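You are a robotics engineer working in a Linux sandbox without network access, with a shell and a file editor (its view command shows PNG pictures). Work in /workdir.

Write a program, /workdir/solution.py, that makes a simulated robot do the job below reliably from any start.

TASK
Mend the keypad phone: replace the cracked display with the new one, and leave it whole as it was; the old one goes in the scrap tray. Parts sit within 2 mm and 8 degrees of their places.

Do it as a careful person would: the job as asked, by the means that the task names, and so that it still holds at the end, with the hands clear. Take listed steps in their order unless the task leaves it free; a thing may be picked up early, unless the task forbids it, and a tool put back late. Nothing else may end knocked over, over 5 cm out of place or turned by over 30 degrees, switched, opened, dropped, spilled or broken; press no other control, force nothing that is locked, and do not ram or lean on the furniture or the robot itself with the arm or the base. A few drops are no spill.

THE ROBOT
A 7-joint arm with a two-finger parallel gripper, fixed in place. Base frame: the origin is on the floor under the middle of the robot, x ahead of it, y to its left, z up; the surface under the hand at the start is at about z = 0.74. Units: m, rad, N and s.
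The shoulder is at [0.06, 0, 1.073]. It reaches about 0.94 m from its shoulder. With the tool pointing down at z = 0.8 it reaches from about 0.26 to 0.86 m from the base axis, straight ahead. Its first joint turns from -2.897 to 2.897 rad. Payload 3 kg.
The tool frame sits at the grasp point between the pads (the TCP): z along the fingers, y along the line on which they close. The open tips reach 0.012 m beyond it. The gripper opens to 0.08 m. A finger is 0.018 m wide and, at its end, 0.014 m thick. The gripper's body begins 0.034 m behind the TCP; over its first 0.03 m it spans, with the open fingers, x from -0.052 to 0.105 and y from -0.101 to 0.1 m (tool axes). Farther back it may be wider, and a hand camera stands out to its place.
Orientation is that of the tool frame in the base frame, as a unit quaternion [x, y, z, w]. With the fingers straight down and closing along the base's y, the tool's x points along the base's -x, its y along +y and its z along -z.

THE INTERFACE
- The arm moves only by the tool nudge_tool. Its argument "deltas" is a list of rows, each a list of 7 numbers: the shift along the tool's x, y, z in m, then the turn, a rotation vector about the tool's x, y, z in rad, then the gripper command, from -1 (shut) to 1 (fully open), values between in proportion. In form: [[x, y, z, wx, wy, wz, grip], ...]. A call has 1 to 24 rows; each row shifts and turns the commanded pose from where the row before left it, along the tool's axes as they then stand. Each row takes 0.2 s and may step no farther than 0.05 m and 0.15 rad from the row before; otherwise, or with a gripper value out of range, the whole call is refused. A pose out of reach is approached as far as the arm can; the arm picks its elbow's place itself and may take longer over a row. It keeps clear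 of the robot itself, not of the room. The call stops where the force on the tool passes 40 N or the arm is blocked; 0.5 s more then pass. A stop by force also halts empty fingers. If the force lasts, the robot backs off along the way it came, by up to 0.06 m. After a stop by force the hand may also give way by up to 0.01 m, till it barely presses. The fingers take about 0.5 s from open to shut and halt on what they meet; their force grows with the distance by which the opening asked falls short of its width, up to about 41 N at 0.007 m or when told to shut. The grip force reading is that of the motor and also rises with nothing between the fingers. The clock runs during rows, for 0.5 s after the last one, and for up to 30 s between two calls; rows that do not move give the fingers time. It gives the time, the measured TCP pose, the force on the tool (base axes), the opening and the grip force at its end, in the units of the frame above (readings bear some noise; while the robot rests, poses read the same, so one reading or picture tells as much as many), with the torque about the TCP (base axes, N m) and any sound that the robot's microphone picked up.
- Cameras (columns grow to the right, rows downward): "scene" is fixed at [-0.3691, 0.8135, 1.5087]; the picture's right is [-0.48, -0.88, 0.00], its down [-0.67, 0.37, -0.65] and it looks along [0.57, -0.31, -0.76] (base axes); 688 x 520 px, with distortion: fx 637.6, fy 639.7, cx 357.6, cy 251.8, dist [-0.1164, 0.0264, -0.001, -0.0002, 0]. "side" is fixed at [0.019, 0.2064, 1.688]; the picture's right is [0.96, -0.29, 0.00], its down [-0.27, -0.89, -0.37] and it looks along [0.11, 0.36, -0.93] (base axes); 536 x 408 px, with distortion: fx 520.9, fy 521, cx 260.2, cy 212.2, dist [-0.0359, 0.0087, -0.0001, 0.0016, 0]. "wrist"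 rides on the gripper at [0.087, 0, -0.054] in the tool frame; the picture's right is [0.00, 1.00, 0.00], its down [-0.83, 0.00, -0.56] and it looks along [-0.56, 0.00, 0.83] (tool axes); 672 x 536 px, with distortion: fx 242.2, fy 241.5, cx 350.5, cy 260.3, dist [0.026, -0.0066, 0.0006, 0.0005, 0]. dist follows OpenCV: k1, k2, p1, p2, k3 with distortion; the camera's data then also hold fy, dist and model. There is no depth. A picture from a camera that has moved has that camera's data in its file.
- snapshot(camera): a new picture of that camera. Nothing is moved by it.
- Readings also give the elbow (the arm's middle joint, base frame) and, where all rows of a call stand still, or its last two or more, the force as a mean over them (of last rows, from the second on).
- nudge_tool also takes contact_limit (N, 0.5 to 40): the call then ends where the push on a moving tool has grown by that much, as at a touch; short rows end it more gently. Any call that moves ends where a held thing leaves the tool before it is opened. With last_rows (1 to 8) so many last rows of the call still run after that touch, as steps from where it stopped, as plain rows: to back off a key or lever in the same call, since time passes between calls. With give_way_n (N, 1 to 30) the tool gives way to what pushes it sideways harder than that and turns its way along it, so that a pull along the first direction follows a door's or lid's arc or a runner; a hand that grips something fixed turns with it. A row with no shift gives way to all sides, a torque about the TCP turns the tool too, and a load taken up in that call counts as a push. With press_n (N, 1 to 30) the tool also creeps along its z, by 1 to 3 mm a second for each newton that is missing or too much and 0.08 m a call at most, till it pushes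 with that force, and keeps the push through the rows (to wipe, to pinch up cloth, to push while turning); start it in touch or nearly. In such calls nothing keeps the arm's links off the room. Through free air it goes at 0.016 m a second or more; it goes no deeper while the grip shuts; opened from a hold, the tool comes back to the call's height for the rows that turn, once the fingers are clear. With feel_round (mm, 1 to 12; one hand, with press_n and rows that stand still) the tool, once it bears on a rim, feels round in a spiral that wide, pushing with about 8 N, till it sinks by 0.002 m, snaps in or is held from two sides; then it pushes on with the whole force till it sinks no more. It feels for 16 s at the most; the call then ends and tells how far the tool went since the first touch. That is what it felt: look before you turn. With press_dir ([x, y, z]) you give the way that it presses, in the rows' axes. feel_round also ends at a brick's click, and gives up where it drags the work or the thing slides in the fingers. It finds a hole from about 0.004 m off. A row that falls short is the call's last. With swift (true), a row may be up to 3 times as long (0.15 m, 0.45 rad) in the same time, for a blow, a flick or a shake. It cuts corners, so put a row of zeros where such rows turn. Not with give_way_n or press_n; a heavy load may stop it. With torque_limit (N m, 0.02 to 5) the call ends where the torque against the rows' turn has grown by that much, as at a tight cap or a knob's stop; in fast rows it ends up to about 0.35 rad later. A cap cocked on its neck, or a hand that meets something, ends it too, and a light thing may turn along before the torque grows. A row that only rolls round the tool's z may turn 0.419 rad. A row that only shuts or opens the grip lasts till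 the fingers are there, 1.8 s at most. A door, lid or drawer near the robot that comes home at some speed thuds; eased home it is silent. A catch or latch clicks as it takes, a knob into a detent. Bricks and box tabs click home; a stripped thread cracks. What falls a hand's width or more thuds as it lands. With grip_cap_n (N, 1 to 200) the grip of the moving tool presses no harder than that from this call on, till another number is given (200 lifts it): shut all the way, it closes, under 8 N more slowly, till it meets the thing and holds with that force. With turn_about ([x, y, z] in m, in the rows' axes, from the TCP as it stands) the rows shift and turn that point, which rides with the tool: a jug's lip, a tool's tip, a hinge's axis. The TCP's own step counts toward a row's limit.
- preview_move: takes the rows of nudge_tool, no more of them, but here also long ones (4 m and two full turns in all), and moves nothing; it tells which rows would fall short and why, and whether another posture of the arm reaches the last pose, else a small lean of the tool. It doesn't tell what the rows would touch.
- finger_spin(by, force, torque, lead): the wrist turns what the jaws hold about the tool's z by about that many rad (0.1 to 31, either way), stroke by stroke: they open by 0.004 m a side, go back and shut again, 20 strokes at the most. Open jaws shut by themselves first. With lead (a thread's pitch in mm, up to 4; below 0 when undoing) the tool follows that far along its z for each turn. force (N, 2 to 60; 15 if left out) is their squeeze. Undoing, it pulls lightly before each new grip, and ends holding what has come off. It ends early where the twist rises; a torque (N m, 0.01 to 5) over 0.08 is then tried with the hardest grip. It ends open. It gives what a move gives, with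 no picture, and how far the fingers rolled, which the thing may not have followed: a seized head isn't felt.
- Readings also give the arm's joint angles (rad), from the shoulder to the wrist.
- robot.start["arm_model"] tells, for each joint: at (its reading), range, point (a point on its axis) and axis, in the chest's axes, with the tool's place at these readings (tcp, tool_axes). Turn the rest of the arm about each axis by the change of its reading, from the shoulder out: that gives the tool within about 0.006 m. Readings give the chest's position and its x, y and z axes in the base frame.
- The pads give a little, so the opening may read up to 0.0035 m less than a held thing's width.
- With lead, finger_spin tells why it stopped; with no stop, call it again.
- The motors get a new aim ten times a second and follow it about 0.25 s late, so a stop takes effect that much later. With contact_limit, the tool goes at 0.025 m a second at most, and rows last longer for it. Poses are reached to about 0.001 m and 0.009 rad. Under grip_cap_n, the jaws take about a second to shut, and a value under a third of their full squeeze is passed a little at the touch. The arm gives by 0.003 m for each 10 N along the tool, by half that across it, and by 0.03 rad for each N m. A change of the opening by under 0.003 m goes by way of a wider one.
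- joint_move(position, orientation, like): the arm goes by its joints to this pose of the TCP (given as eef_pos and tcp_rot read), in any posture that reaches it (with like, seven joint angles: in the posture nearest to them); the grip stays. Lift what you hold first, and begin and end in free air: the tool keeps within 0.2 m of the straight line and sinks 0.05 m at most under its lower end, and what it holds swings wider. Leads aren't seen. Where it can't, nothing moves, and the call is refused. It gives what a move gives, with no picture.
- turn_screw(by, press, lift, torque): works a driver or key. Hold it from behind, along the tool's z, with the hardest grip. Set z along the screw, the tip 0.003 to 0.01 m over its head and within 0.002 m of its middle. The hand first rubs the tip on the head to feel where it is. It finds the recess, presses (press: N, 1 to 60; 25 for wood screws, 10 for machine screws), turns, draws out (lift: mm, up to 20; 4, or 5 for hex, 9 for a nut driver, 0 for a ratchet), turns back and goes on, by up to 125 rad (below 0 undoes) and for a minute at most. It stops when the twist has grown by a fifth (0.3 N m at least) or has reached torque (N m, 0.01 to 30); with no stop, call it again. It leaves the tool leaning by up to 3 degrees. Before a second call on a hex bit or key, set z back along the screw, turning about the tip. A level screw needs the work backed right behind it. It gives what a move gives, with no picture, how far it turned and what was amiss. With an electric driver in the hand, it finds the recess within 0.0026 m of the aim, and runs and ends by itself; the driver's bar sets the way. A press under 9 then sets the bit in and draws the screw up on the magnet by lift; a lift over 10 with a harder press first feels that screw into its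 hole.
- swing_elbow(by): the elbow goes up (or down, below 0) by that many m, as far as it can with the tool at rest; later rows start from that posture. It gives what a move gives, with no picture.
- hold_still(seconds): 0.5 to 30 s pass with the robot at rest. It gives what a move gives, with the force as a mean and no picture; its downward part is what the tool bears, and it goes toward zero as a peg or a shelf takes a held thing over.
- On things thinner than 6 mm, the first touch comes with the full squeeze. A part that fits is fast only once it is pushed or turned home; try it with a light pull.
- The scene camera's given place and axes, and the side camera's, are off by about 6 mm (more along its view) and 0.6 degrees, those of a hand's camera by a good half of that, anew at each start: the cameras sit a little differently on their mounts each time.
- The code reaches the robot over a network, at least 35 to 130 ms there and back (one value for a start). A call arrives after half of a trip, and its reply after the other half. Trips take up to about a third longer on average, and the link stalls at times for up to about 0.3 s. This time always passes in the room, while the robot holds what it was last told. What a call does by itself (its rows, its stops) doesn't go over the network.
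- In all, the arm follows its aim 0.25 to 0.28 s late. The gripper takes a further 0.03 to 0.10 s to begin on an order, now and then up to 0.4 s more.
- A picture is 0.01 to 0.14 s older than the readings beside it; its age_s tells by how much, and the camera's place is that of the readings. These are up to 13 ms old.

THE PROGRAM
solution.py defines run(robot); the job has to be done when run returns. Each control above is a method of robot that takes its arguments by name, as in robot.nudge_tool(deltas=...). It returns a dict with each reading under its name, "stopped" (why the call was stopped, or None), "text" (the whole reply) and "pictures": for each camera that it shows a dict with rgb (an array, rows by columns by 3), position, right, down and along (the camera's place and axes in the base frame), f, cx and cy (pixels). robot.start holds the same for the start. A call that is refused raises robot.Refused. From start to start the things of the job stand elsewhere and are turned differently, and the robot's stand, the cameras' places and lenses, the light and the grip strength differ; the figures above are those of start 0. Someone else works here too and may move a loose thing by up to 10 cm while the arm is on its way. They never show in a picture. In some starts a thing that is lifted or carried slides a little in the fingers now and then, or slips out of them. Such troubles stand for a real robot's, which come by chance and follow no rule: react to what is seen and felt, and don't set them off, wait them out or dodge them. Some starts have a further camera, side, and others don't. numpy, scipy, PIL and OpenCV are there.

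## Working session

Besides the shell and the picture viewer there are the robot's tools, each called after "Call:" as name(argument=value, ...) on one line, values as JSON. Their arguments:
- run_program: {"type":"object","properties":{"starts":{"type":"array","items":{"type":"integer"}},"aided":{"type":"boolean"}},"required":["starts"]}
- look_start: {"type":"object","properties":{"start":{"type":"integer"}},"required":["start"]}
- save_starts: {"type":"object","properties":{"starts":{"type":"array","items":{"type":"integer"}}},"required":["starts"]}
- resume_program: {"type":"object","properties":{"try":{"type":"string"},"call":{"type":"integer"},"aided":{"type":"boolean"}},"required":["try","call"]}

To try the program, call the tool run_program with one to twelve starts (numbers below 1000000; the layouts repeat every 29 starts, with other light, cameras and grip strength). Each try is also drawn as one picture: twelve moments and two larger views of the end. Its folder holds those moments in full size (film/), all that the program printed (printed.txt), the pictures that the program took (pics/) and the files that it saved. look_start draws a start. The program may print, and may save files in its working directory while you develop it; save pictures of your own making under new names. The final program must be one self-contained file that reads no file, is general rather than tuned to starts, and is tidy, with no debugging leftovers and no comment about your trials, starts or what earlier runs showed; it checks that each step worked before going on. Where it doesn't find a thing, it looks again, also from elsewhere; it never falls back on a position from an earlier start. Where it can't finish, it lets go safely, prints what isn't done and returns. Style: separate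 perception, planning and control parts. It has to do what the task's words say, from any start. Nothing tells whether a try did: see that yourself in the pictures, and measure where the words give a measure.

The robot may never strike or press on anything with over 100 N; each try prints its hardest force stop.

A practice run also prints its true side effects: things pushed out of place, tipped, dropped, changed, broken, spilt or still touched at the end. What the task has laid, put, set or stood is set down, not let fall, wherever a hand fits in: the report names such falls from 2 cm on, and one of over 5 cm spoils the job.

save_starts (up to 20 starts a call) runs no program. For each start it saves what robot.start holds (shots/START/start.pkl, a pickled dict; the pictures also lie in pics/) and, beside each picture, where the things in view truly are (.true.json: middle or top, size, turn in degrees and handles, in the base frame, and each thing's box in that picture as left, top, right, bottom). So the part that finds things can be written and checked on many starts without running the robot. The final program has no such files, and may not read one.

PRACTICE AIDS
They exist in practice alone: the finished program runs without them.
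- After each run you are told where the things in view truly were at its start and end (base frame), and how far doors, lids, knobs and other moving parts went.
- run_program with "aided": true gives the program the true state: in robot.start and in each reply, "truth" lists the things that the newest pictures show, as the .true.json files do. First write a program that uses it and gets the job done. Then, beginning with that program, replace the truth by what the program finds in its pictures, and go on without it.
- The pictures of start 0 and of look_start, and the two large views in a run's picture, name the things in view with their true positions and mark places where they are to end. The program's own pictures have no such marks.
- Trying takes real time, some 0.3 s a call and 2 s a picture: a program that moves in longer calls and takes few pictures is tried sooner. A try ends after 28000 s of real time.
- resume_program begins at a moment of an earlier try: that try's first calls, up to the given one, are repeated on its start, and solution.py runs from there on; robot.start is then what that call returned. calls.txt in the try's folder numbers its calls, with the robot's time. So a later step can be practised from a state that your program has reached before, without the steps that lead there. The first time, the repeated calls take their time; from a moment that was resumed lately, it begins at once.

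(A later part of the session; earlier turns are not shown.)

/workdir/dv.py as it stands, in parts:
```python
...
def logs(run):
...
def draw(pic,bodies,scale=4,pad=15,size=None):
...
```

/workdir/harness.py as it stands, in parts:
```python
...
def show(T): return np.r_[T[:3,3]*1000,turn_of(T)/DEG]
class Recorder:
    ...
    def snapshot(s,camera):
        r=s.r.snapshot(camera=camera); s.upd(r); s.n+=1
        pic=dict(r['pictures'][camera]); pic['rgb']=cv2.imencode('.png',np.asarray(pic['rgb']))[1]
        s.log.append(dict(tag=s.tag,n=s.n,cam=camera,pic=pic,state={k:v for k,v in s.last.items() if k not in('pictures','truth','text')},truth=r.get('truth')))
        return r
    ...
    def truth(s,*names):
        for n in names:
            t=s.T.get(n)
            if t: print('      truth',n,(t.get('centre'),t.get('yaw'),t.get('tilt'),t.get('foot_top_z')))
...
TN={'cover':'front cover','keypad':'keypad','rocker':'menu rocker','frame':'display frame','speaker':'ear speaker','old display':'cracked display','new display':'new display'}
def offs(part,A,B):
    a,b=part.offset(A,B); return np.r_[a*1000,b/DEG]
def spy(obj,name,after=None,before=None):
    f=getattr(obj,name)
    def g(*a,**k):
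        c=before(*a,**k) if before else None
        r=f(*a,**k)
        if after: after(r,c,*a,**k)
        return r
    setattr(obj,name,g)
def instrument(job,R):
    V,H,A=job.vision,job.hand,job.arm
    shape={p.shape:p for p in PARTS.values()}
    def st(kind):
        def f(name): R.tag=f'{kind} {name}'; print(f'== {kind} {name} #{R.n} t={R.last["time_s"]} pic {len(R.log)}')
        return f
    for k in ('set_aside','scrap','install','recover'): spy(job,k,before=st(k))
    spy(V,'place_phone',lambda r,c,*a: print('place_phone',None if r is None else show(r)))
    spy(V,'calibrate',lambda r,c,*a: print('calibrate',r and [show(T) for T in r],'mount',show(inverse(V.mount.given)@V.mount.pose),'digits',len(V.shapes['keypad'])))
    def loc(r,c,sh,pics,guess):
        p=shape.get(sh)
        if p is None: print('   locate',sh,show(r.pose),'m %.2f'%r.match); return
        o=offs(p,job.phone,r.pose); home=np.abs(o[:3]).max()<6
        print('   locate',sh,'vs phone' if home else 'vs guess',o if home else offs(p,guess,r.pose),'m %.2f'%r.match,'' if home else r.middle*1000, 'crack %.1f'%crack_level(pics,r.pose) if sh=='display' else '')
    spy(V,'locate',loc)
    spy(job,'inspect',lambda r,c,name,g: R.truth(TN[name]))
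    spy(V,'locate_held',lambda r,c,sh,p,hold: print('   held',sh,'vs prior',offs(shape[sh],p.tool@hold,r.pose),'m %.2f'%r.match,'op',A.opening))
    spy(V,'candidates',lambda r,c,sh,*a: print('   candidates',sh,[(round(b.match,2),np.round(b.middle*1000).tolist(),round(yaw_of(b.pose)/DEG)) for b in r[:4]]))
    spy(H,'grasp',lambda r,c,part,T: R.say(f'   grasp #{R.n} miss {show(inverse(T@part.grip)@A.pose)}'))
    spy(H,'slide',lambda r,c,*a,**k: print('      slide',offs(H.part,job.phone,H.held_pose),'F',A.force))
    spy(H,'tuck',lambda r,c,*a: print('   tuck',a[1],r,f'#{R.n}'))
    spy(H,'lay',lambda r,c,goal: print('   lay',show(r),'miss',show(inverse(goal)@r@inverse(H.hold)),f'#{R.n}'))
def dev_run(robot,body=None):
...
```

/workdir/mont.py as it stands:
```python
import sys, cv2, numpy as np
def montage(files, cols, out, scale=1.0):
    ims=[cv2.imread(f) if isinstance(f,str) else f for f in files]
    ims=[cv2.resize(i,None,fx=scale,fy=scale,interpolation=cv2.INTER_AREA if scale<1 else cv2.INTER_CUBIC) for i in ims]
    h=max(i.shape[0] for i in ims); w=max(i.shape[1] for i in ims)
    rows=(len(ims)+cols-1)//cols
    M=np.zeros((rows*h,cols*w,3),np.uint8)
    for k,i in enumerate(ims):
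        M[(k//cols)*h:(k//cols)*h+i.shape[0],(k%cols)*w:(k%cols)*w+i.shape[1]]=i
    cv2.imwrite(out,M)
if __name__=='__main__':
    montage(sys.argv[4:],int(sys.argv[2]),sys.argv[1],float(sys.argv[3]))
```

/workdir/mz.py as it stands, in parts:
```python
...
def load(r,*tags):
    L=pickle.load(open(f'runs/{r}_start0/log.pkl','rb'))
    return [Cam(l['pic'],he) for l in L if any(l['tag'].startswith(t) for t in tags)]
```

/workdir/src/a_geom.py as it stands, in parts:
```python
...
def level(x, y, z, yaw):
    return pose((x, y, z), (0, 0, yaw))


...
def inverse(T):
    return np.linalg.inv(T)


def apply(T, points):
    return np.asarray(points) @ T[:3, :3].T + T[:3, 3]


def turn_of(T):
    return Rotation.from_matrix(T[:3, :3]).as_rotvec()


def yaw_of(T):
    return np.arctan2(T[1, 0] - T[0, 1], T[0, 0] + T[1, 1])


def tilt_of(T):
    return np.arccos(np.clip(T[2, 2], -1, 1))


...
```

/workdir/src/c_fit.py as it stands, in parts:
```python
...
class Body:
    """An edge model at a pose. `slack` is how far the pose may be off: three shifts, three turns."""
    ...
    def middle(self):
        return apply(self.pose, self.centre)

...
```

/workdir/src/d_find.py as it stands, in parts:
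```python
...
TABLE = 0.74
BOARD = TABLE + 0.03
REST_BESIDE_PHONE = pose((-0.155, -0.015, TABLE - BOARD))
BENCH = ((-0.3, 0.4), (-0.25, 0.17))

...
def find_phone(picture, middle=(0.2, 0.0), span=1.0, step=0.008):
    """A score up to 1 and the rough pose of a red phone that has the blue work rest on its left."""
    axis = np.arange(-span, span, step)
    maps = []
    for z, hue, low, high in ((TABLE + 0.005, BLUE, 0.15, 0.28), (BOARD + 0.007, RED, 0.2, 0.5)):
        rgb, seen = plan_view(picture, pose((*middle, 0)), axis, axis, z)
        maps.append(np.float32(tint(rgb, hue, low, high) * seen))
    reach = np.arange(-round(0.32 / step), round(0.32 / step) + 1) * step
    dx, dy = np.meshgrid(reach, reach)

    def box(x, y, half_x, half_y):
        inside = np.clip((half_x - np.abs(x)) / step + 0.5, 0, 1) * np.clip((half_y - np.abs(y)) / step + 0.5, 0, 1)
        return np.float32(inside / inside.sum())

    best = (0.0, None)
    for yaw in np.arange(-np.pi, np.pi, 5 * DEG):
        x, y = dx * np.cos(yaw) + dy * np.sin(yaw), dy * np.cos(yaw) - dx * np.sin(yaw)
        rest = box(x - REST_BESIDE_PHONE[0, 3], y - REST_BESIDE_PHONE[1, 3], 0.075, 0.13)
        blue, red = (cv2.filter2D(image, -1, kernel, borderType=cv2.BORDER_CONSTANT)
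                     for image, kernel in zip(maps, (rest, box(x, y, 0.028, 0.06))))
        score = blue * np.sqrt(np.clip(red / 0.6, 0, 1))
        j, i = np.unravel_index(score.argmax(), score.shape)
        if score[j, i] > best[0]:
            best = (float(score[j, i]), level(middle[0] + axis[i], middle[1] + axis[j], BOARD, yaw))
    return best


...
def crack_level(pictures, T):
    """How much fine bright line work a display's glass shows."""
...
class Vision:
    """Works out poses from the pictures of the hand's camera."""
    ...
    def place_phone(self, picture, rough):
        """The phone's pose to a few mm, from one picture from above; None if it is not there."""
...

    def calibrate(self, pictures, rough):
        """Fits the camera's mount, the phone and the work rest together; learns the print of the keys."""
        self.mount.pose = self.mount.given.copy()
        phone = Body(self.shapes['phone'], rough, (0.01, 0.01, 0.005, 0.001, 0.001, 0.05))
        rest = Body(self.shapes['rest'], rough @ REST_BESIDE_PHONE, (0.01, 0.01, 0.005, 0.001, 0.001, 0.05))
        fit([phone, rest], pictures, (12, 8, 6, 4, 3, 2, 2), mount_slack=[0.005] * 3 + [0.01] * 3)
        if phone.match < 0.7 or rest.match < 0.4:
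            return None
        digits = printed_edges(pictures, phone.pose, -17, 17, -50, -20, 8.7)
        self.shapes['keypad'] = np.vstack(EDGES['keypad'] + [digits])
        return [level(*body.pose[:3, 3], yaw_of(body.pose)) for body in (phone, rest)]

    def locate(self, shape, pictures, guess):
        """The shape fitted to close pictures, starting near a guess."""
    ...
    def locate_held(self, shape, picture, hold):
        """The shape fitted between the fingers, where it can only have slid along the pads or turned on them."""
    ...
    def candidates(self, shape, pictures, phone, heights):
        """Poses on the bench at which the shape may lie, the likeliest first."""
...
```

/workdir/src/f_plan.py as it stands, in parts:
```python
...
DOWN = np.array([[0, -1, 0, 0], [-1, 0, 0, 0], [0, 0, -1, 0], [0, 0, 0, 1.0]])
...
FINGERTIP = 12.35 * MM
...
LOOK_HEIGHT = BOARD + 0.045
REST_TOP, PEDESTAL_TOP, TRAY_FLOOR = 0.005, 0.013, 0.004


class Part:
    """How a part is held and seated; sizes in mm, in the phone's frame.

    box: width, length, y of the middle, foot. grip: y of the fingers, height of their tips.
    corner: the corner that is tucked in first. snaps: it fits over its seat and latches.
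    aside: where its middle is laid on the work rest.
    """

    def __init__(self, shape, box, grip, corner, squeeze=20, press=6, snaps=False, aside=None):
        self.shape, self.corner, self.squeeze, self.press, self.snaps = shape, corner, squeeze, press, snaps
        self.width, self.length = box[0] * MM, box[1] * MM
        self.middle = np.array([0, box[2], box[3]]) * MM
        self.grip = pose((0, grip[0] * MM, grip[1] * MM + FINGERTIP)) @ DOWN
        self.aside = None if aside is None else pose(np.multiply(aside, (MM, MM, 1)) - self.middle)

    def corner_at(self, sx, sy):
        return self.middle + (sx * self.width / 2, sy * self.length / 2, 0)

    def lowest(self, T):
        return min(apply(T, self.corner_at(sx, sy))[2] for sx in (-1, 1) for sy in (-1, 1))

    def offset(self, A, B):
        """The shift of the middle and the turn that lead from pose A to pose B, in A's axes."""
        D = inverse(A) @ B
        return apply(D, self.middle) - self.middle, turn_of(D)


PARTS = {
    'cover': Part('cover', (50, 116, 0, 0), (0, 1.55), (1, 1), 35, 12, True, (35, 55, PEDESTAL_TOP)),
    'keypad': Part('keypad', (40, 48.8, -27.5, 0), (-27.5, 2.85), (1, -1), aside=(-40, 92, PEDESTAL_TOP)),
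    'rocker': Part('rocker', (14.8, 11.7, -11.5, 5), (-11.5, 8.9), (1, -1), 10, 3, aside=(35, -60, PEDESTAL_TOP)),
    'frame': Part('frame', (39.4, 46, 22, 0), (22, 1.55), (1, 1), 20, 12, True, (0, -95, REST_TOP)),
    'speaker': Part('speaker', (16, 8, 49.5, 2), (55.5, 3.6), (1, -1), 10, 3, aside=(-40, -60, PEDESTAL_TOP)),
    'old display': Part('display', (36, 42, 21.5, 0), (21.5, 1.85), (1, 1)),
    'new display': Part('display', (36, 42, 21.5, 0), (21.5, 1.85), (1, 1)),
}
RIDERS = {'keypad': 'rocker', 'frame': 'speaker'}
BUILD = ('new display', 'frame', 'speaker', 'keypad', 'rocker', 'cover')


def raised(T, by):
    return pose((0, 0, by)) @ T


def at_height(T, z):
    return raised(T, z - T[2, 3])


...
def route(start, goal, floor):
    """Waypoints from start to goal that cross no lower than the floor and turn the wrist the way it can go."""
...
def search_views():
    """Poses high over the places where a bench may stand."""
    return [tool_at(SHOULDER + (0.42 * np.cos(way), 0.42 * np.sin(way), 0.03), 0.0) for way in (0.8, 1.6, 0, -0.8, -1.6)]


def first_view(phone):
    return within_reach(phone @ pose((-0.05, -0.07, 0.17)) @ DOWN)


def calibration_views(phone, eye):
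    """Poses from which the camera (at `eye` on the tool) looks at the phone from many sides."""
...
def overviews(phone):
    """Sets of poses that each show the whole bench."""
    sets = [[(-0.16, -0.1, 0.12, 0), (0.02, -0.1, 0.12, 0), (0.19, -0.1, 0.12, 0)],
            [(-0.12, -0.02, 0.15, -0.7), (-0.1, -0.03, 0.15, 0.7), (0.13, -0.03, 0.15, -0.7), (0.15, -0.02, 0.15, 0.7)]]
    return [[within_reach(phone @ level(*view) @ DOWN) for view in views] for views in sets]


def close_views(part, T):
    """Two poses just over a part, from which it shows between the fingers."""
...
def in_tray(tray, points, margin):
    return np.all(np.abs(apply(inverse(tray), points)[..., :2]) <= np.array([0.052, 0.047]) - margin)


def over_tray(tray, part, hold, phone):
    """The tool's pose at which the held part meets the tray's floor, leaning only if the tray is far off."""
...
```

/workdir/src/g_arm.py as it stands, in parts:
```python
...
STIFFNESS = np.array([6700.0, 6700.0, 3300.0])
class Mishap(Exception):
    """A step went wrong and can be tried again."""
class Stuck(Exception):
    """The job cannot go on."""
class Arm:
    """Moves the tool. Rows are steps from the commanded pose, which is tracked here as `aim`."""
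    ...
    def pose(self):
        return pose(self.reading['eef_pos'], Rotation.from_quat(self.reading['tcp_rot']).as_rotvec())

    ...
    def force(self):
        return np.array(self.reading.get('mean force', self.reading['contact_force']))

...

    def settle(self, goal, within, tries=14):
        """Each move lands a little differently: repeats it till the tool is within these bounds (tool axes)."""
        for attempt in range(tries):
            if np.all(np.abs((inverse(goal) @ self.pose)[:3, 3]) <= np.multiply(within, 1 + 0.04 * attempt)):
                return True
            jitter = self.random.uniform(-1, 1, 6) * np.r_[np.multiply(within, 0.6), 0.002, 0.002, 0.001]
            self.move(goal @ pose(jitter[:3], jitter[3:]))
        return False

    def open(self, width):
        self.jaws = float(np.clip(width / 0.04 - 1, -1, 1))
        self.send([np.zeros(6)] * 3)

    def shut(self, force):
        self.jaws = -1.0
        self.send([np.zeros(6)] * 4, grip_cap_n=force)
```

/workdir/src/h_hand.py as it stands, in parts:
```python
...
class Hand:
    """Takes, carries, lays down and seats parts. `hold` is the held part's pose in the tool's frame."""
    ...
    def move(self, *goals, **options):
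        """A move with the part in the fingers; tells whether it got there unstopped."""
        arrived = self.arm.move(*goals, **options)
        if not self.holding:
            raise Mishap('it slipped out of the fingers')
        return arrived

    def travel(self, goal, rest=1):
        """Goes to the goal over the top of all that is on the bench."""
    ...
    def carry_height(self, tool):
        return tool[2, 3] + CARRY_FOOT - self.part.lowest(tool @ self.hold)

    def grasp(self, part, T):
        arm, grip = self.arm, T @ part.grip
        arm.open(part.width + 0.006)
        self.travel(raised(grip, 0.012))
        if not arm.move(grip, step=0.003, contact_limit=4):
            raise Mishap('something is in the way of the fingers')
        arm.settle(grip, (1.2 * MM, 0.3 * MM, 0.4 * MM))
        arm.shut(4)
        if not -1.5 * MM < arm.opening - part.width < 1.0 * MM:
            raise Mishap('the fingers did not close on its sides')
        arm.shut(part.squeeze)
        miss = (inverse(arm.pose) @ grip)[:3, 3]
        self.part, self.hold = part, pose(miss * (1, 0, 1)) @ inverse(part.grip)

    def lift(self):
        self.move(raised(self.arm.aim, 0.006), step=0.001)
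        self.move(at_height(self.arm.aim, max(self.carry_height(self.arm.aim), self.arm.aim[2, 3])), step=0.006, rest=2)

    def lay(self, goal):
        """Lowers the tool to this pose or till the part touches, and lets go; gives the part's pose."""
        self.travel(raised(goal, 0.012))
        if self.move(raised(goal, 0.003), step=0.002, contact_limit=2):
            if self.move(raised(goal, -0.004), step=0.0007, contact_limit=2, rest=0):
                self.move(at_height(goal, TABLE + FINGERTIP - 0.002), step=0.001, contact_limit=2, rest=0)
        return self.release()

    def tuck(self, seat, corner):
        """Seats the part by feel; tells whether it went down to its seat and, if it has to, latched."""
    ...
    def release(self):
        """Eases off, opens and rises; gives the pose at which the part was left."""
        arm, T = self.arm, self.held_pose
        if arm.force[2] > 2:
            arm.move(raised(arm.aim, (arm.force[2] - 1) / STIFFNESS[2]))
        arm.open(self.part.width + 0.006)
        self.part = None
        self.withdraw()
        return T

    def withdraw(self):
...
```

```bash
cd /workdir && cp -r src old/src_ctx3 && cat > t11.py <<'E'
from dv import *
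ims=[]
for run in ('017_start23','017_start1','017_start5'):
    V,P,st=logs(run); first=lambda tag:[p for p in P if p.tag==tag]
    over=[p for p in P[8:] if p.tag=='']
    ps=over[1:3]+first('scrap old display')[3:4]+first('scrap old display')[5:7]
    tr=Body(V.shapes['tray'],st['tray'],[.003]*3+[0,0,.05]); fit([tr],over); print(run,tr.match,show(tr.pose))
    ims+=[draw(p,[tr],size=380) for p in ps]
montage(ims,5,'v/a.png')
E
python t11.py; python - <<'E'
import json,glob
d=json.load(open(glob.glob('/workdir/shots/2/pics/*scene*.true.json')[0]))
for t in (d if isinstance(d,list) else d['things']): print(t)
E
```

```text
017_start23 0.7619047619047619 [ 687.31  605.87  739.22   -0.     -0.   -146.17]
017_start1 0.8054862842892768 [ 505.02 -574.85  739.52    0.      0.    -89.97]
017_start5 0.7467700258397932 [725.09 504.3  740.54   0.     0.    -0.05]
{'name': 'new display', 'centre': [0.457, 0.488, 0.755], 'size': [0.036, 0.042, 0.004], 'yaw': -6.0, 'tilt': 0, 'foot_top_z': [0.753, 0.757], 'box': [335, 224, 365, 246]}
{'name': 'keypad', 'centre': [0.27, 0.522, 0.774], 'size': [0.04, 0.049, 0.008], 'yaw': 0.0, 'tilt': 0, 'foot_top_z': [0.77, 0.778], 'box': [332, 317, 373, 346]}
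{'name': 'menu rocker', 'centre': [0.27, 0.538, 0.777], 'size': [0.015, 0.012, 0.005], 'yaw': 0.0, 'tilt': 0, 'foot_top_z': [0.775, 0.78], 'box': [335, 327, 345, 340]}
{'name': 'display frame', 'centre': [0.27, 0.574, 0.773], 'size': [0.039, 0.06, 0.005], 'yaw': 0.0, 'tilt': 0, 'foot_top_z': [0.77, 0.775], 'box': [297, 325, 325, 349]}
{'name': 'front cover', 'centre': [0.27, 0.55, 0.774], 'size': [0.05, 0.116, 0.008], 'yaw': 0.0, 'tilt': 0, 'foot_top_z': [0.77, 0.778], 'box': [284, 313, 379, 361]}
{'name': 'cracked display', 'centre': [0.27, 0.571, 0.772], 'size': [0.036, 0.042, 0.004], 'yaw': 0.0, 'tilt': 0, 'foot_top_z': [0.77, 0.774], 'box': [297, 326, 329, 350]}
{'name': 'scrap', 'top': [0.425, 0.605, 0.744], 'size': [0.104, 0.094], 'yaw': 0.0}
{'name': 'work rest', 'centre': [0.115, 0.535, 0.75], 'size': [0.15, 0.26, 0.02], 'yaw': 0.0, 'tilt': 0, 'foot_top_z': [0.74, 0.759], 'box': [250, 381, 495, 531]}
{'name': 'display rest', 'centre': [0.457, 0.488, 0.746], 'size': [0.07, 0.08, 0.013], 'yaw': -9.0, 'tilt': 0, 'foot_top_z': [0.74, 0.753], 'box': [323, 223, 378, 260]}
{'name': 'thumb nut', 'centre': [-0.043, 0.479, 0.752], 'size': [0.027, 0.027, 0.014], 'yaw': 180.0, 'tilt': 0, 'foot_top_z': [0.745, 0.759]}
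{'name': 'scrap tray', 'centre': [0.425, 0.605, 0.751], 'size': [0.11, 0.1, 0.022], 'yaw': 0.0, 'tilt': 0, 'foot_top_z': [0.74, 0.762], 'box': [237, 229, 314, 302]}
{'name': 'thumb nut', 'centre': [-0.043, 0.532, 0.752], 'size': [0.027, 0.027, 0.014], 'yaw': 180.0, 'tilt': 0, 'foot_top_z': [0.745, 0.759]}
```

View /workdir/v/a.png

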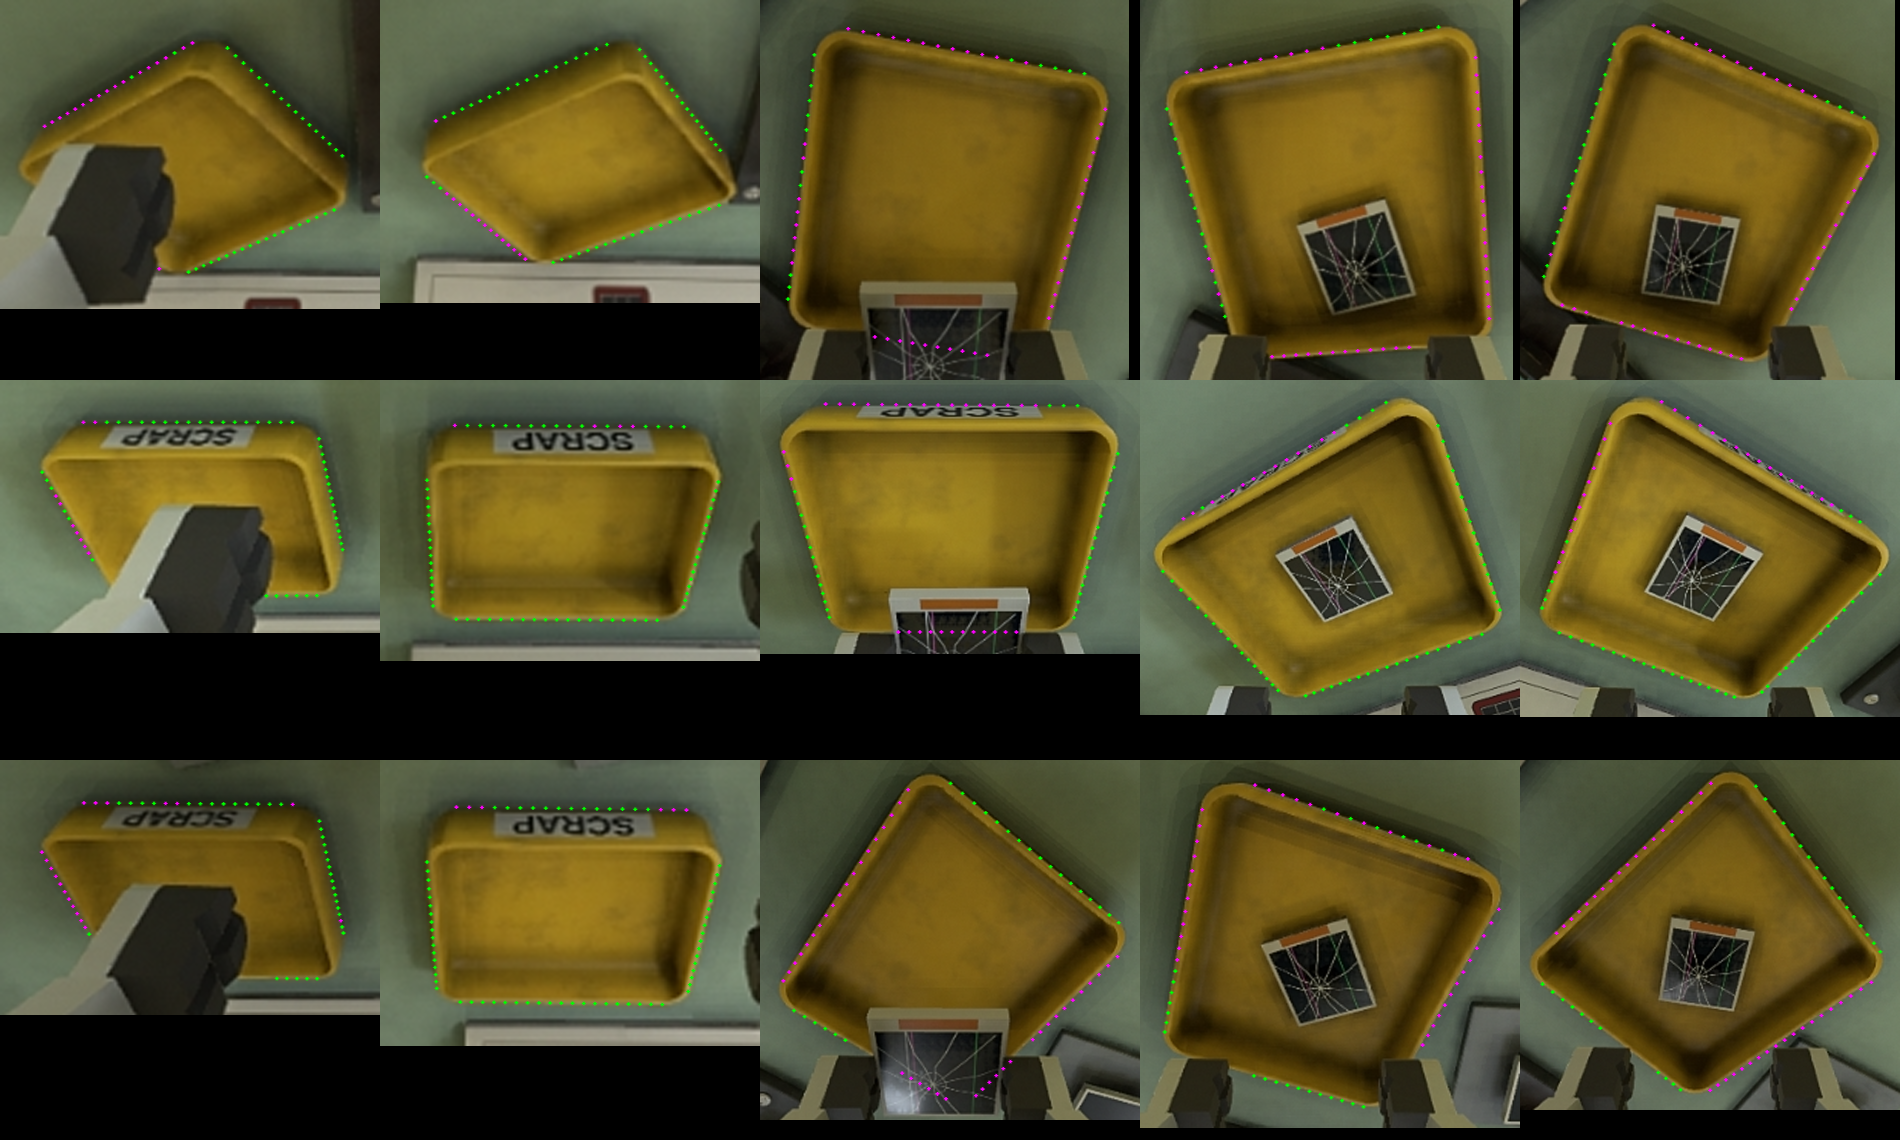

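```bash
cd /workdir && python - <<'E'
import re
def sub(path,old,new,count=1):
    s=open(path).read()
    assert s.count(old)>=1,(path,old)
    open(path,'w').write(s.replace(old,new,count))

# ---- vision
sub('src/d_find.py','''    def calibrate(self, pictures, rough):
        """Fits the camera's mount, the phone and the work rest together; learns the print of the keys."""
        self.mount.pose = self.mount.given.copy()
        phone = Body(self.shapes['phone'], rough, (0.01, 0.01, 0.005, 0.001, 0.001, 0.05))
''','''    def calibrate(self, pictures, rough, height_slack):
        """Fits the camera's mount, the phone and the work rest together; learns the print of the keys."""
        self.mount.pose = self.mount.given.copy()
        phone = Body(self.shapes['phone'], rough, (0.01, 0.01, height_slack, 0.001, 0.001, 0.05))
''')
sub('src/d_find.py','''BOARD = TABLE + 0.03
REST_BESIDE_PHONE = pose((-0.155, -0.015, TABLE - BOARD))
''','''REST_TOP, PEDESTAL_TOP, TRAY_FLOOR, BOARD_TOP = 0.005, 0.013, 0.004, 0.03
BOARD = TABLE + BOARD_TOP
REST_BESIDE_PHONE = pose((-0.155, -0.015, -BOARD_TOP))
''')
sub('src/d_find.py','(TABLE + 0.005, BLUE','(TABLE + REST_TOP, BLUE')
sub('src/f_plan.py','REST_TOP, PEDESTAL_TOP, TRAY_FLOOR = 0.005, 0.013, 0.004\n','')

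# ---- plan
s=open('src/f_plan.py').read()
a=s.index('class Part:'); b=s.index('RIDERS =')
s=s[:a]+'''class Part:
    """How a part is held and seated; sizes in mm, in the phone's frame.

    box: width, length, y of the middle, foot. grip: y of the fingers, height of their tips, height of
    what stands under them at the seat. corner: the corner that is tucked in first. aside: where its
    middle is laid on the work rest. snaps: it fits over its seat and latches.
    """

    def __init__(self, shape, box, grip, corner, aside, squeeze=20, press=6, snaps=False):
        self.shape, self.corner, self.squeeze, self.press, self.snaps = shape, corner, squeeze, press, snaps
        self.width, self.length = box[0] * MM, box[1] * MM
        self.middle = np.array([0, box[2], box[3]]) * MM
        self.grip = pose((0, grip[0] * MM, grip[1] * MM + FINGERTIP)) @ DOWN
        self.rib = grip[2] * MM
        self.aside = pose(np.multiply(aside, (MM, MM, 1)) - self.middle)

    def corner_at(self, sx, sy):
        return self.middle + (sx * self.width / 2, sy * self.length / 2, 0)

    def lowest(self, T):
        return min(apply(T, self.corner_at(sx, sy))[2] for sx in (-1, 1) for sy in (-1, 1))

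    def offset(self, A, B):
        """The shift of the middle and the turn that lead from pose A to pose B, in A's axes."""
        D = inverse(A) @ B
        return apply(D, self.middle) - self.middle, turn_of(D)

    def lying(self, T, height):
        """The pose laid flat, with the part's foot at this height."""
        return level(*apply(T, self.middle)[:2], height, yaw_of(T)) @ pose(-self.middle)

    def resting(self, T, table):
        """A seen pose, trued up if it is all but flat on one of the bench's surfaces."""
        foot = apply(T, self.middle)[2]
        tops = table + np.array([0, REST_TOP, PEDESTAL_TOP, BOARD_TOP])
        nearest = min(np.r_[tops, tops + self.middle[2]], key=lambda height: abs(height - foot))
        return self.lying(T, nearest) if abs(nearest - foot) < 0.8 * MM and tilt_of(T) < 2 * DEG else T

    def finger_room(self, hold):
        """How far the fingertips stay over the phone when the part, held so, is in its seat."""
        tips = [(x, side * self.width / 2, FINGERTIP) for x in (-0.008, 0.008) for side in (-1, 1)]
        return apply(inverse(hold), tips)[:, 2].min() - self.rib


PARTS = {
    'cover': Part('cover', (50, 116, 0, 0), (0, 1.55, 0), (1, 1), (35, 55, PEDESTAL_TOP), 35, 12, True),
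    'keypad': Part('keypad', (40, 48.8, -27.5, 0), (-27.5, 2.85, 1.8), (1, -1), (-40, 92, PEDESTAL_TOP)),
    'rocker': Part('rocker', (14.8, 11.7, -11.5, 5), (-11.5, 8.9, 8.3), (1, -1), (35, -60, PEDESTAL_TOP), 10, 3),
    'frame': Part('frame', (39.4, 46, 22, 0), (22, 1.55, 0), (1, 1), (0, -95, REST_TOP), 20, 12, True),
    'speaker': Part('speaker', (16, 8, 49.5, 2), (55.5, 3.6, 1.9), (1, -1), (-40, -60, PEDESTAL_TOP), 10, 3),
    'old display': Part('display', (36, 42, 21.5, 0), (21.5, 1.85, 1.2), (1, 1), (-40, 15, PEDESTAL_TOP)),
    'new display': Part('display', (36, 42, 21.5, 0), (21.5, 1.85, 1.2), (1, 1), (-40, 15, PEDESTAL_TOP)),
}
'''+s[b:]
open('src/f_plan.py','w').write(s)

# ---- arm
sub('src/g_arm.py','def settle(self, goal, within, tries=14):','def settle(self, goal, within, tries=30):')
sub('src/g_arm.py','1 + 0.04 * attempt','1 + 0.03 * attempt')

# ---- hand
sub('src/h_hand.py','''    def grasp(self, part, T):
        arm, grip = self.arm, T @ part.grip
''','''    def feel(self, spot):
        """The height of the surface at this spot, felt with the shut fingers."""
        arm, tool = self.arm, raised(spot @ DOWN, FINGERTIP)
        arm.shut(10)
        self.travel(raised(tool, 0.006))
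        arm.move(raised(tool, -0.004), step=0.001, contact_limit=1.5, rest=0)
        arm.move(arm.aim, rest=6, press_n=2)
        height = arm.pose[2, 3] - FINGERTIP
        self.withdraw()
        arm.open(0.08)
        return height

    def grasp(self, part, T):
        """Shuts twice: the first time centres the part, which may tip it; the second takes it level."""
        arm, grip = self.arm, T @ part.grip
''')
sub('src/h_hand.py','''        arm.shut(4)
        if not -1.5''','''        arm.shut(4)
        arm.open(part.width + 0.004)
        arm.shut(4)
        if not -1.5''')
sub('src/h_hand.py','''        if arm.force[2] > 2:
            arm.move(raised(arm.aim, (arm.force[2] - 1) / STIFFNESS[2]))
''','''        if arm.force[2] > 3.5:
            arm.move(arm.aim, rest=5, press_n=2)
''')
sub('src/h_hand.py','''        self.part, self.hold = part, pose(miss * (1, 0, 1)) @ inverse(part.grip)
''','''        self.part, self.hold = part, pose(miss * (1, 0, 1)) @ inverse(part.grip)
        arm.latched = False
''')
E
cat > src/i_job.py <<'E'


# -------------------------------------------------------------------- the job

class Job:
    """Takes the phone apart, scraps the old display and builds the phone up again, looking after each step."""

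    def __init__(self, robot):
        self.robot, self.arm, self.vision = robot, Arm(robot), Vision(robot.start)
        self.hand = Hand(self.arm)
        self.phone = self.rest = self.tray = None
        self.pictures = []
        self.places = {}
        self.homes = {}
        self.riding = dict(RIDERS)

    @property
    def table(self):
        return self.rest[2, 3]

    # Looking

    def snapshot(self, camera='wrist'):
        shot = self.robot.snapshot(camera=camera)['pictures'][camera]
        return self.vision.picture(camera, shot, self.arm.reading)

    def look_from(self, views):
        self.pictures = []
        for view in views:
            self.hand.travel(view, rest=2)
            self.pictures.append(self.snapshot())
        return self.pictures

    def glimpses(self):
        """Pictures of the room: those of the start, then new ones from other places."""
        start = self.robot.start
        yield [self.vision.picture(camera, shot, start) for camera, shot in start['pictures'].items()]
        for view in search_views():
            self.arm.move(*route(self.arm.aim, view, view[2, 3]), rest=2)
            yield [self.snapshot(camera) for camera in start['pictures']]

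    def find_bench(self):
        for pictures in self.glimpses():
            score, rough = max((find_phone(picture) for picture in pictures), key=lambda found: found[0])
            if score < 0.45:
                continue
            view = first_view(rough)
            self.arm.move(*route(self.arm.aim, view, max(1.0, self.arm.aim[2, 3])), rest=2)
            picture = self.snapshot()
            rough = self.vision.place_phone(picture, rough)
            if rough is not None and self.measure_bench(picture, rough):
                self.places = {name: self.phone for name in PARTS if name != 'new display'}
                return
        raise Stuck('the phone is not to be seen')

    def measure_bench(self, picture, rough):
        """Finds the exact poses of the phone and the work rest: by sight, and their height by touch."""
        pictures = [picture] + self.look_from(calibration_views(rough, self.vision.mount.pose))
        pictures += self.look_from(overviews(rough)[0])
        found = self.vision.calibrate(pictures, rough, 0.005)
        if found is None:
            return False
        phone, rest = found
        table = self.hand.feel(rest @ PARTS['frame'].aside @ pose(PARTS['frame'].middle)) - REST_TOP
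        if abs(table + BOARD_TOP - phone[2, 3]) < 0.002:
            phone, rest = self.vision.calibrate(pictures, at_height(phone, table + BOARD_TOP), 0) or found
        self.phone, self.rest = phone, at_height(rest, phone[2, 3] - BOARD_TOP)
        return True

    def surveys(self):
        """Takes one set of pictures of the whole bench after another."""
        for views in overviews(self.phone):
            yield self.look_from(views)

    def spot_tray(self, pictures):
        for body in self.vision.candidates('tray', pictures, self.phone, [self.table]):
            if body.match > 0.55:
                self.tray = level(*body.pose[:2, 3], self.table, yaw_of(body.pose))
                return True
        return False

    def find_tray(self):
        if not any(self.spot_tray(pictures) for pictures in self.surveys()):
            raise Stuck('the scrap tray is not to be seen')

    def middle_of(self, name):
        return apply(self.places[name], PARTS[name].middle)

    def is_right_one(self, name, T):
        """Tells the two displays apart, and both from the parts whose places are known."""
        part = PARTS[name]
        if part.shape != 'display':
            return True
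        others = [self.middle_of(other) for other in ('keypad', 'frame') if self.places[other] is not self.phone]
        apart = all(np.linalg.norm(apply(T, part.middle) - other) > 0.012 for other in others)
        return apart and (crack_level(self.pictures, T) > 9) == (name == 'old display')

    def guesses(self, name):
        """Where the pictures of the whole bench show the part."""
        part = PARTS[name]
        heights = self.table + np.array([0.003, PEDESTAL_TOP, BOARD_TOP]) - part.middle[2]
        bodies = self.vision.candidates(part.shape, self.pictures, self.phone, heights)
        return [body.pose for body in bodies if self.is_right_one(name, body.pose)][:3]

    def spot(self, name, guess):
        """Tells whether the close pictures just taken show the part near this pose, and notes where."""
        body = self.vision.locate(PARTS[name].shape, self.pictures, guess)
        if body.match < 0.65 or body.seen < 0.3 or not self.is_right_one(name, body.pose):
            return False
        self.places[name] = body.pose
        return True

    def inspect(self, name, guess):
        self.look_from(close_views(PARTS[name], guess))
        return self.spot(name, guess)

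    def find(self, name):
        if name in self.places and self.inspect(name, self.places[name]):
            return self.places[name]
        for _ in self.surveys():
            if any(self.inspect(name, guess) for guess in self.guesses(name)):
                return self.places[name]
        raise Stuck(f'the {name} is not to be seen')

    def look_at_held(self):
        """Measures how the part sits in the fingers."""
        picture = self.snapshot()
        body = self.vision.locate_held(self.hand.part.shape, picture, self.hand.hold)
        if body.match < 0.55:
            raise Mishap('it does not show between the fingers')
        self.hand.hold = inverse(picture.tool) @ body.pose

    def is_near(self, name, T, shift, height, turn):
        moved, turned = PARTS[name].offset(T, self.places[name])
        return np.abs(moved[:2]).max() < shift and abs(moved[2]) < height and np.linalg.norm(turned) < turn

    def is_home(self, name):
        part = PARTS[name]
        if name in RIDERS.values():
            return self.sits_in(name, self.phone)
        return self.is_near(name, self.homes[part.shape], 0.9 * MM, 0.45 * MM, 1.5 * DEG) and \
            (self.arm.latched or not part.snaps)

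    def sits_in(self, rider, carrier):
        roll = PARTS[rider].offset(carrier, self.places[rider])[1][1]
        return self.is_near(rider, carrier, 0.9 * MM, 0.8 * MM, 6 * DEG) and abs(roll) < 2.5 * DEG

    # Steps

    def take(self, name):
        """Lifts a part from where it was just seen."""
        part = PARTS[name]
        self.hand.grasp(part, part.resting(self.places[name], self.table))
        self.hand.lift()
        self.look_at_held()

    def leave(self, name, T):
        """Notes where a part that was let go at this pose should now lie."""
        part = PARTS[name]
        self.places[name] = part.lying(T, part.lowest(T))
        if name in self.riding:
            self.places[self.riding[name]] = self.places[name]

    def mind_rider(self, name):
        """Puts aside the small part that this one carries, if it has left its pocket; tells whether it had."""
        rider, T = self.riding.get(name), self.places[name]
        if rider is None or ((self.spot(rider, T) or self.inspect(rider, T)) and self.sits_in(rider, T)):
            return False
        del self.riding[name]
        self.carry_out(self.set_aside, rider)
        return True

    def set_aside(self, name):
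        part, spot = PARTS[name], self.rest @ PARTS[name].aside
        self.homes.setdefault(part.shape, self.find(name))
        if self.is_near(name, spot, 0.01, 0.002, 10 * DEG):
            self.mind_rider(name)
            return True
        self.take(name)
        self.leave(name, self.hand.lay(spot @ inverse(self.hand.hold)))
        return False

    def scrap(self, name):
        part, hand = PARTS[name], self.hand
        self.homes.setdefault(part.shape, self.find(name))
        if in_tray(self.tray, self.middle_of(name), 0.012) and self.middle_of(name)[2] < self.table + 0.01:
            return True
        self.take(name)
        for _ in range(3):
            goal = over_tray(self.tray, part, hand.hold, self.phone)
            self.look_from([raised(goal, 0.06)])
            tray = self.vision.locate('tray', self.pictures, self.tray)
            if tray.match > 0.45 and np.linalg.norm(tray.pose[:2, 3] - self.tray[:2, 3]) < 0.004:
                self.look_at_held()
                self.leave(name, hand.lay(over_tray(self.tray, part, hand.hold, self.phone)))
                return False
            self.find_tray()
        raise Stuck('the scrap tray does not stay in its place')

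    def install(self, name):
        part, hand = PARTS[name], self.hand
        self.find(name)
        if self.is_home(name):
            return True
        if self.mind_rider(name):
            return False
        self.take(name)
        sx, sy = part.corner
        for corner in ((sx, sy), (-sx, sy)):
            over = self.phone @ inverse(hand.hold)
            hand.travel(at_height(over, hand.carry_height(over)), rest=2)
            self.look_at_held()
            if part.finger_room(hand.hold) < -0.3 * MM:
                raise Mishap('it sits too high in the fingers to be seated')
            if hand.tuck(self.phone, corner):
                self.leave(name, hand.release())
                return False
            hand.lift()
        raise Mishap('it does not go into its seat')

    def recover(self, name):
        """Empties the hand after a mishap."""
        hand = self.hand
        if hand.holding:
            try:
                return self.leave(name, hand.lay(self.rest @ PARTS[name].aside @ inverse(hand.hold)))
            except Mishap:
                pass
        if hand.part is not None:
            self.leave(name, hand.held_pose)
            hand.part = None
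        hand.withdraw()
        self.arm.open(PARTS[name].width + 0.006)

    def carry_out(self, step, name, tries=8):
        """Repeats a step till its own look finds it done."""
        for _ in range(tries):
            try:
                if step(name):
                    return
            except Mishap as mishap:
                print(f'The {name}: {mishap}; trying again.')
                self.recover(name)
        raise Stuck(f'the {name} cannot be brought to its place')

    def mend(self):
        self.find_bench()
        self.places.update({'new display': guess for guess in self.guesses('new display')[:1]})
        if not self.spot_tray(self.pictures):
            self.find_tray()
        for name in ('cover', 'keypad', 'frame'):
            self.carry_out(self.set_aside, name)
        self.carry_out(self.scrap, 'old display')
        for name in BUILD:
            self.carry_out(self.install, name)

    def stand_back(self):
        self.hand.withdraw()
        if self.phone is not None:
            self.hand.travel(first_view(self.phone))


def run(robot):
    job = Job(robot)
    try:
        job.mend()
        print('The phone is mended.')
    except (Stuck, Mishap, robot.Refused) as trouble:
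        print(f'Not done: {trouble}.')
    job.stand_back()
E
python - <<'E'
s=open('/workdir/harness.py').read()
s=s.replace("    spy(job,'inspect',lambda r,c,name,g: R.truth(TN[name]))","    spy(job,'spot',lambda r,c,name,g: R.truth(TN[name]))\n    spy(H,'feel',lambda r,c,*a: print('feel',r*1000))")
s=s.replace("'m %.2f'%r.match,'op',A.opening))","'m %.2f'%r.match,'op',A.opening,'room %.2f'%(1000*shape[sh].finger_room(inverse(p.tool)@r.pose))))")
s=s.replace("'m %.2f'%r.match,'' if home","'m %.2f s %.2f'%(r.match,r.seen),'' if home")
open('/workdir/harness.py','w').write(s)
E
cat > solution.py <<'E'
import sys; sys.path.insert(0,'/workdir')
from harness import *
def run(robot): dev_run(robot)
E
cat > t12.py <<'E'
from dv import *
for run in ('017_start23','017_start1','017_start5'):
    V,P,st=logs(run); first=lambda tag:[p for p in P if p.tag==tag]
    for car,rid in RIDERS.items():
        for tag,sl in (('set_aside '+car,slice(0,2)),('set_aside '+car,slice(3,5)),('install '+car,slice(0,2))):
            ps=first(tag)[sl]
            if not ps: continue
            g=st['phone'] if tag.startswith('set') and sl.start==0 else st['rest']@PARTS[car].aside
            c=V.locate(car,ps,g); r=V.locate(rid,ps,c.pose)
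            print(run,tag,'%.2f %.2f | %.2f %.2f'%(c.match,c.seen,r.match,r.seen),offs(PARTS[rid],c.pose,r.pose))
V,P,st=logs('017_start23'); ps=[p for p in P if p.tag=='scrap old display'][5:7]
T=pose(np.array([685.04,604.47,758.28])*MM,np.array([-9.82,-23.1,132.05])*DEG); p=PARTS['old display']; g=p.lying(T,p.lowest(T))
b=V.locate('display',ps,g); print(offs(p,g,b.pose),b.match,b.seen,b.middle)
E
python t12.py
```

```text
017_start23 set_aside keypad 0.94 1.00 | 0.93 1.00 [ 0.04 -0.17 -0.26  0.57 -0.12  0.04]
017_start23 set_aside keypad 0.96 1.00 | 1.00 1.00 [ 0.01  0.08 -0.25  1.38 -0.24  0.14]
017_start23 set_aside frame 0.93 1.00 | 1.00 1.00 [ 0.11 -0.02  0.11 -0.02 -0.09  0.08]
017_start23 set_aside frame 0.94 1.00 | 1.00 1.00 [ 0.05 -0.16  0.44  0.66  0.07 -0.2 ]
017_start1 set_aside keypad 0.97 1.00 | 0.92 1.00 [ 0.1  -0.13 -0.33  0.42 -0.6   0.09]
017_start1 set_aside keypad 0.97 1.00 | 1.00 1.00 [-0.04  0.21 -0.37  1.92  0.01  0.05]
017_start1 install keypad 0.95 1.00 | 1.00 1.00 [-0.    0.19 -0.35  1.85 -0.21 -0.13]
017_start1 set_aside frame 0.92 1.00 | 1.00 1.00 [ 0.24 -0.01  0.03 -0.25  0.01 -0.01]
017_start1 set_aside frame 0.95 1.00 | 1.00 1.00 [ 0.09  0.08  0.17 -0.06 -0.14 -0.06]
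017_start1 install frame 0.94 1.00 | 1.00 1.00 [ 0.05  0.03  0.17 -0.03 -0.01 -0.12]
017_start5 set_aside keypad 0.94 1.00 | 0.98 1.00 [ 0.02 -0.21 -0.15 -0.47 -0.01  0.02]
017_start5 set_aside keypad 0.95 1.00 | 1.00 1.00 [-0.16 -0.07 -0.21  0.98  0.41  0.13]
017_start5 install keypad 0.95 1.00 | 1.00 1.00 [-0.18  0.15 -0.3   1.17  0.52  0.19]
017_start5 set_aside frame 0.93 1.00 | 1.00 1.00 [ 0.08 -0.01 -0.01 -0.34  0.2   0.25]
017_start5 set_aside frame 0.94 1.00 | 1.00 1.00 [ 0.01 -0.08  0.25  0.03  0.32 -0.15]
017_start5 install frame 0.94 1.00 | 1.00 1.00 [ 0.01  0.13  0.13 -0.14  0.12 -0.03]
[-0.11  0.14 -0.08 -0.26  0.15  0.38] 0.918918918918919 1.0 [0.67 0.59 0.75]
```

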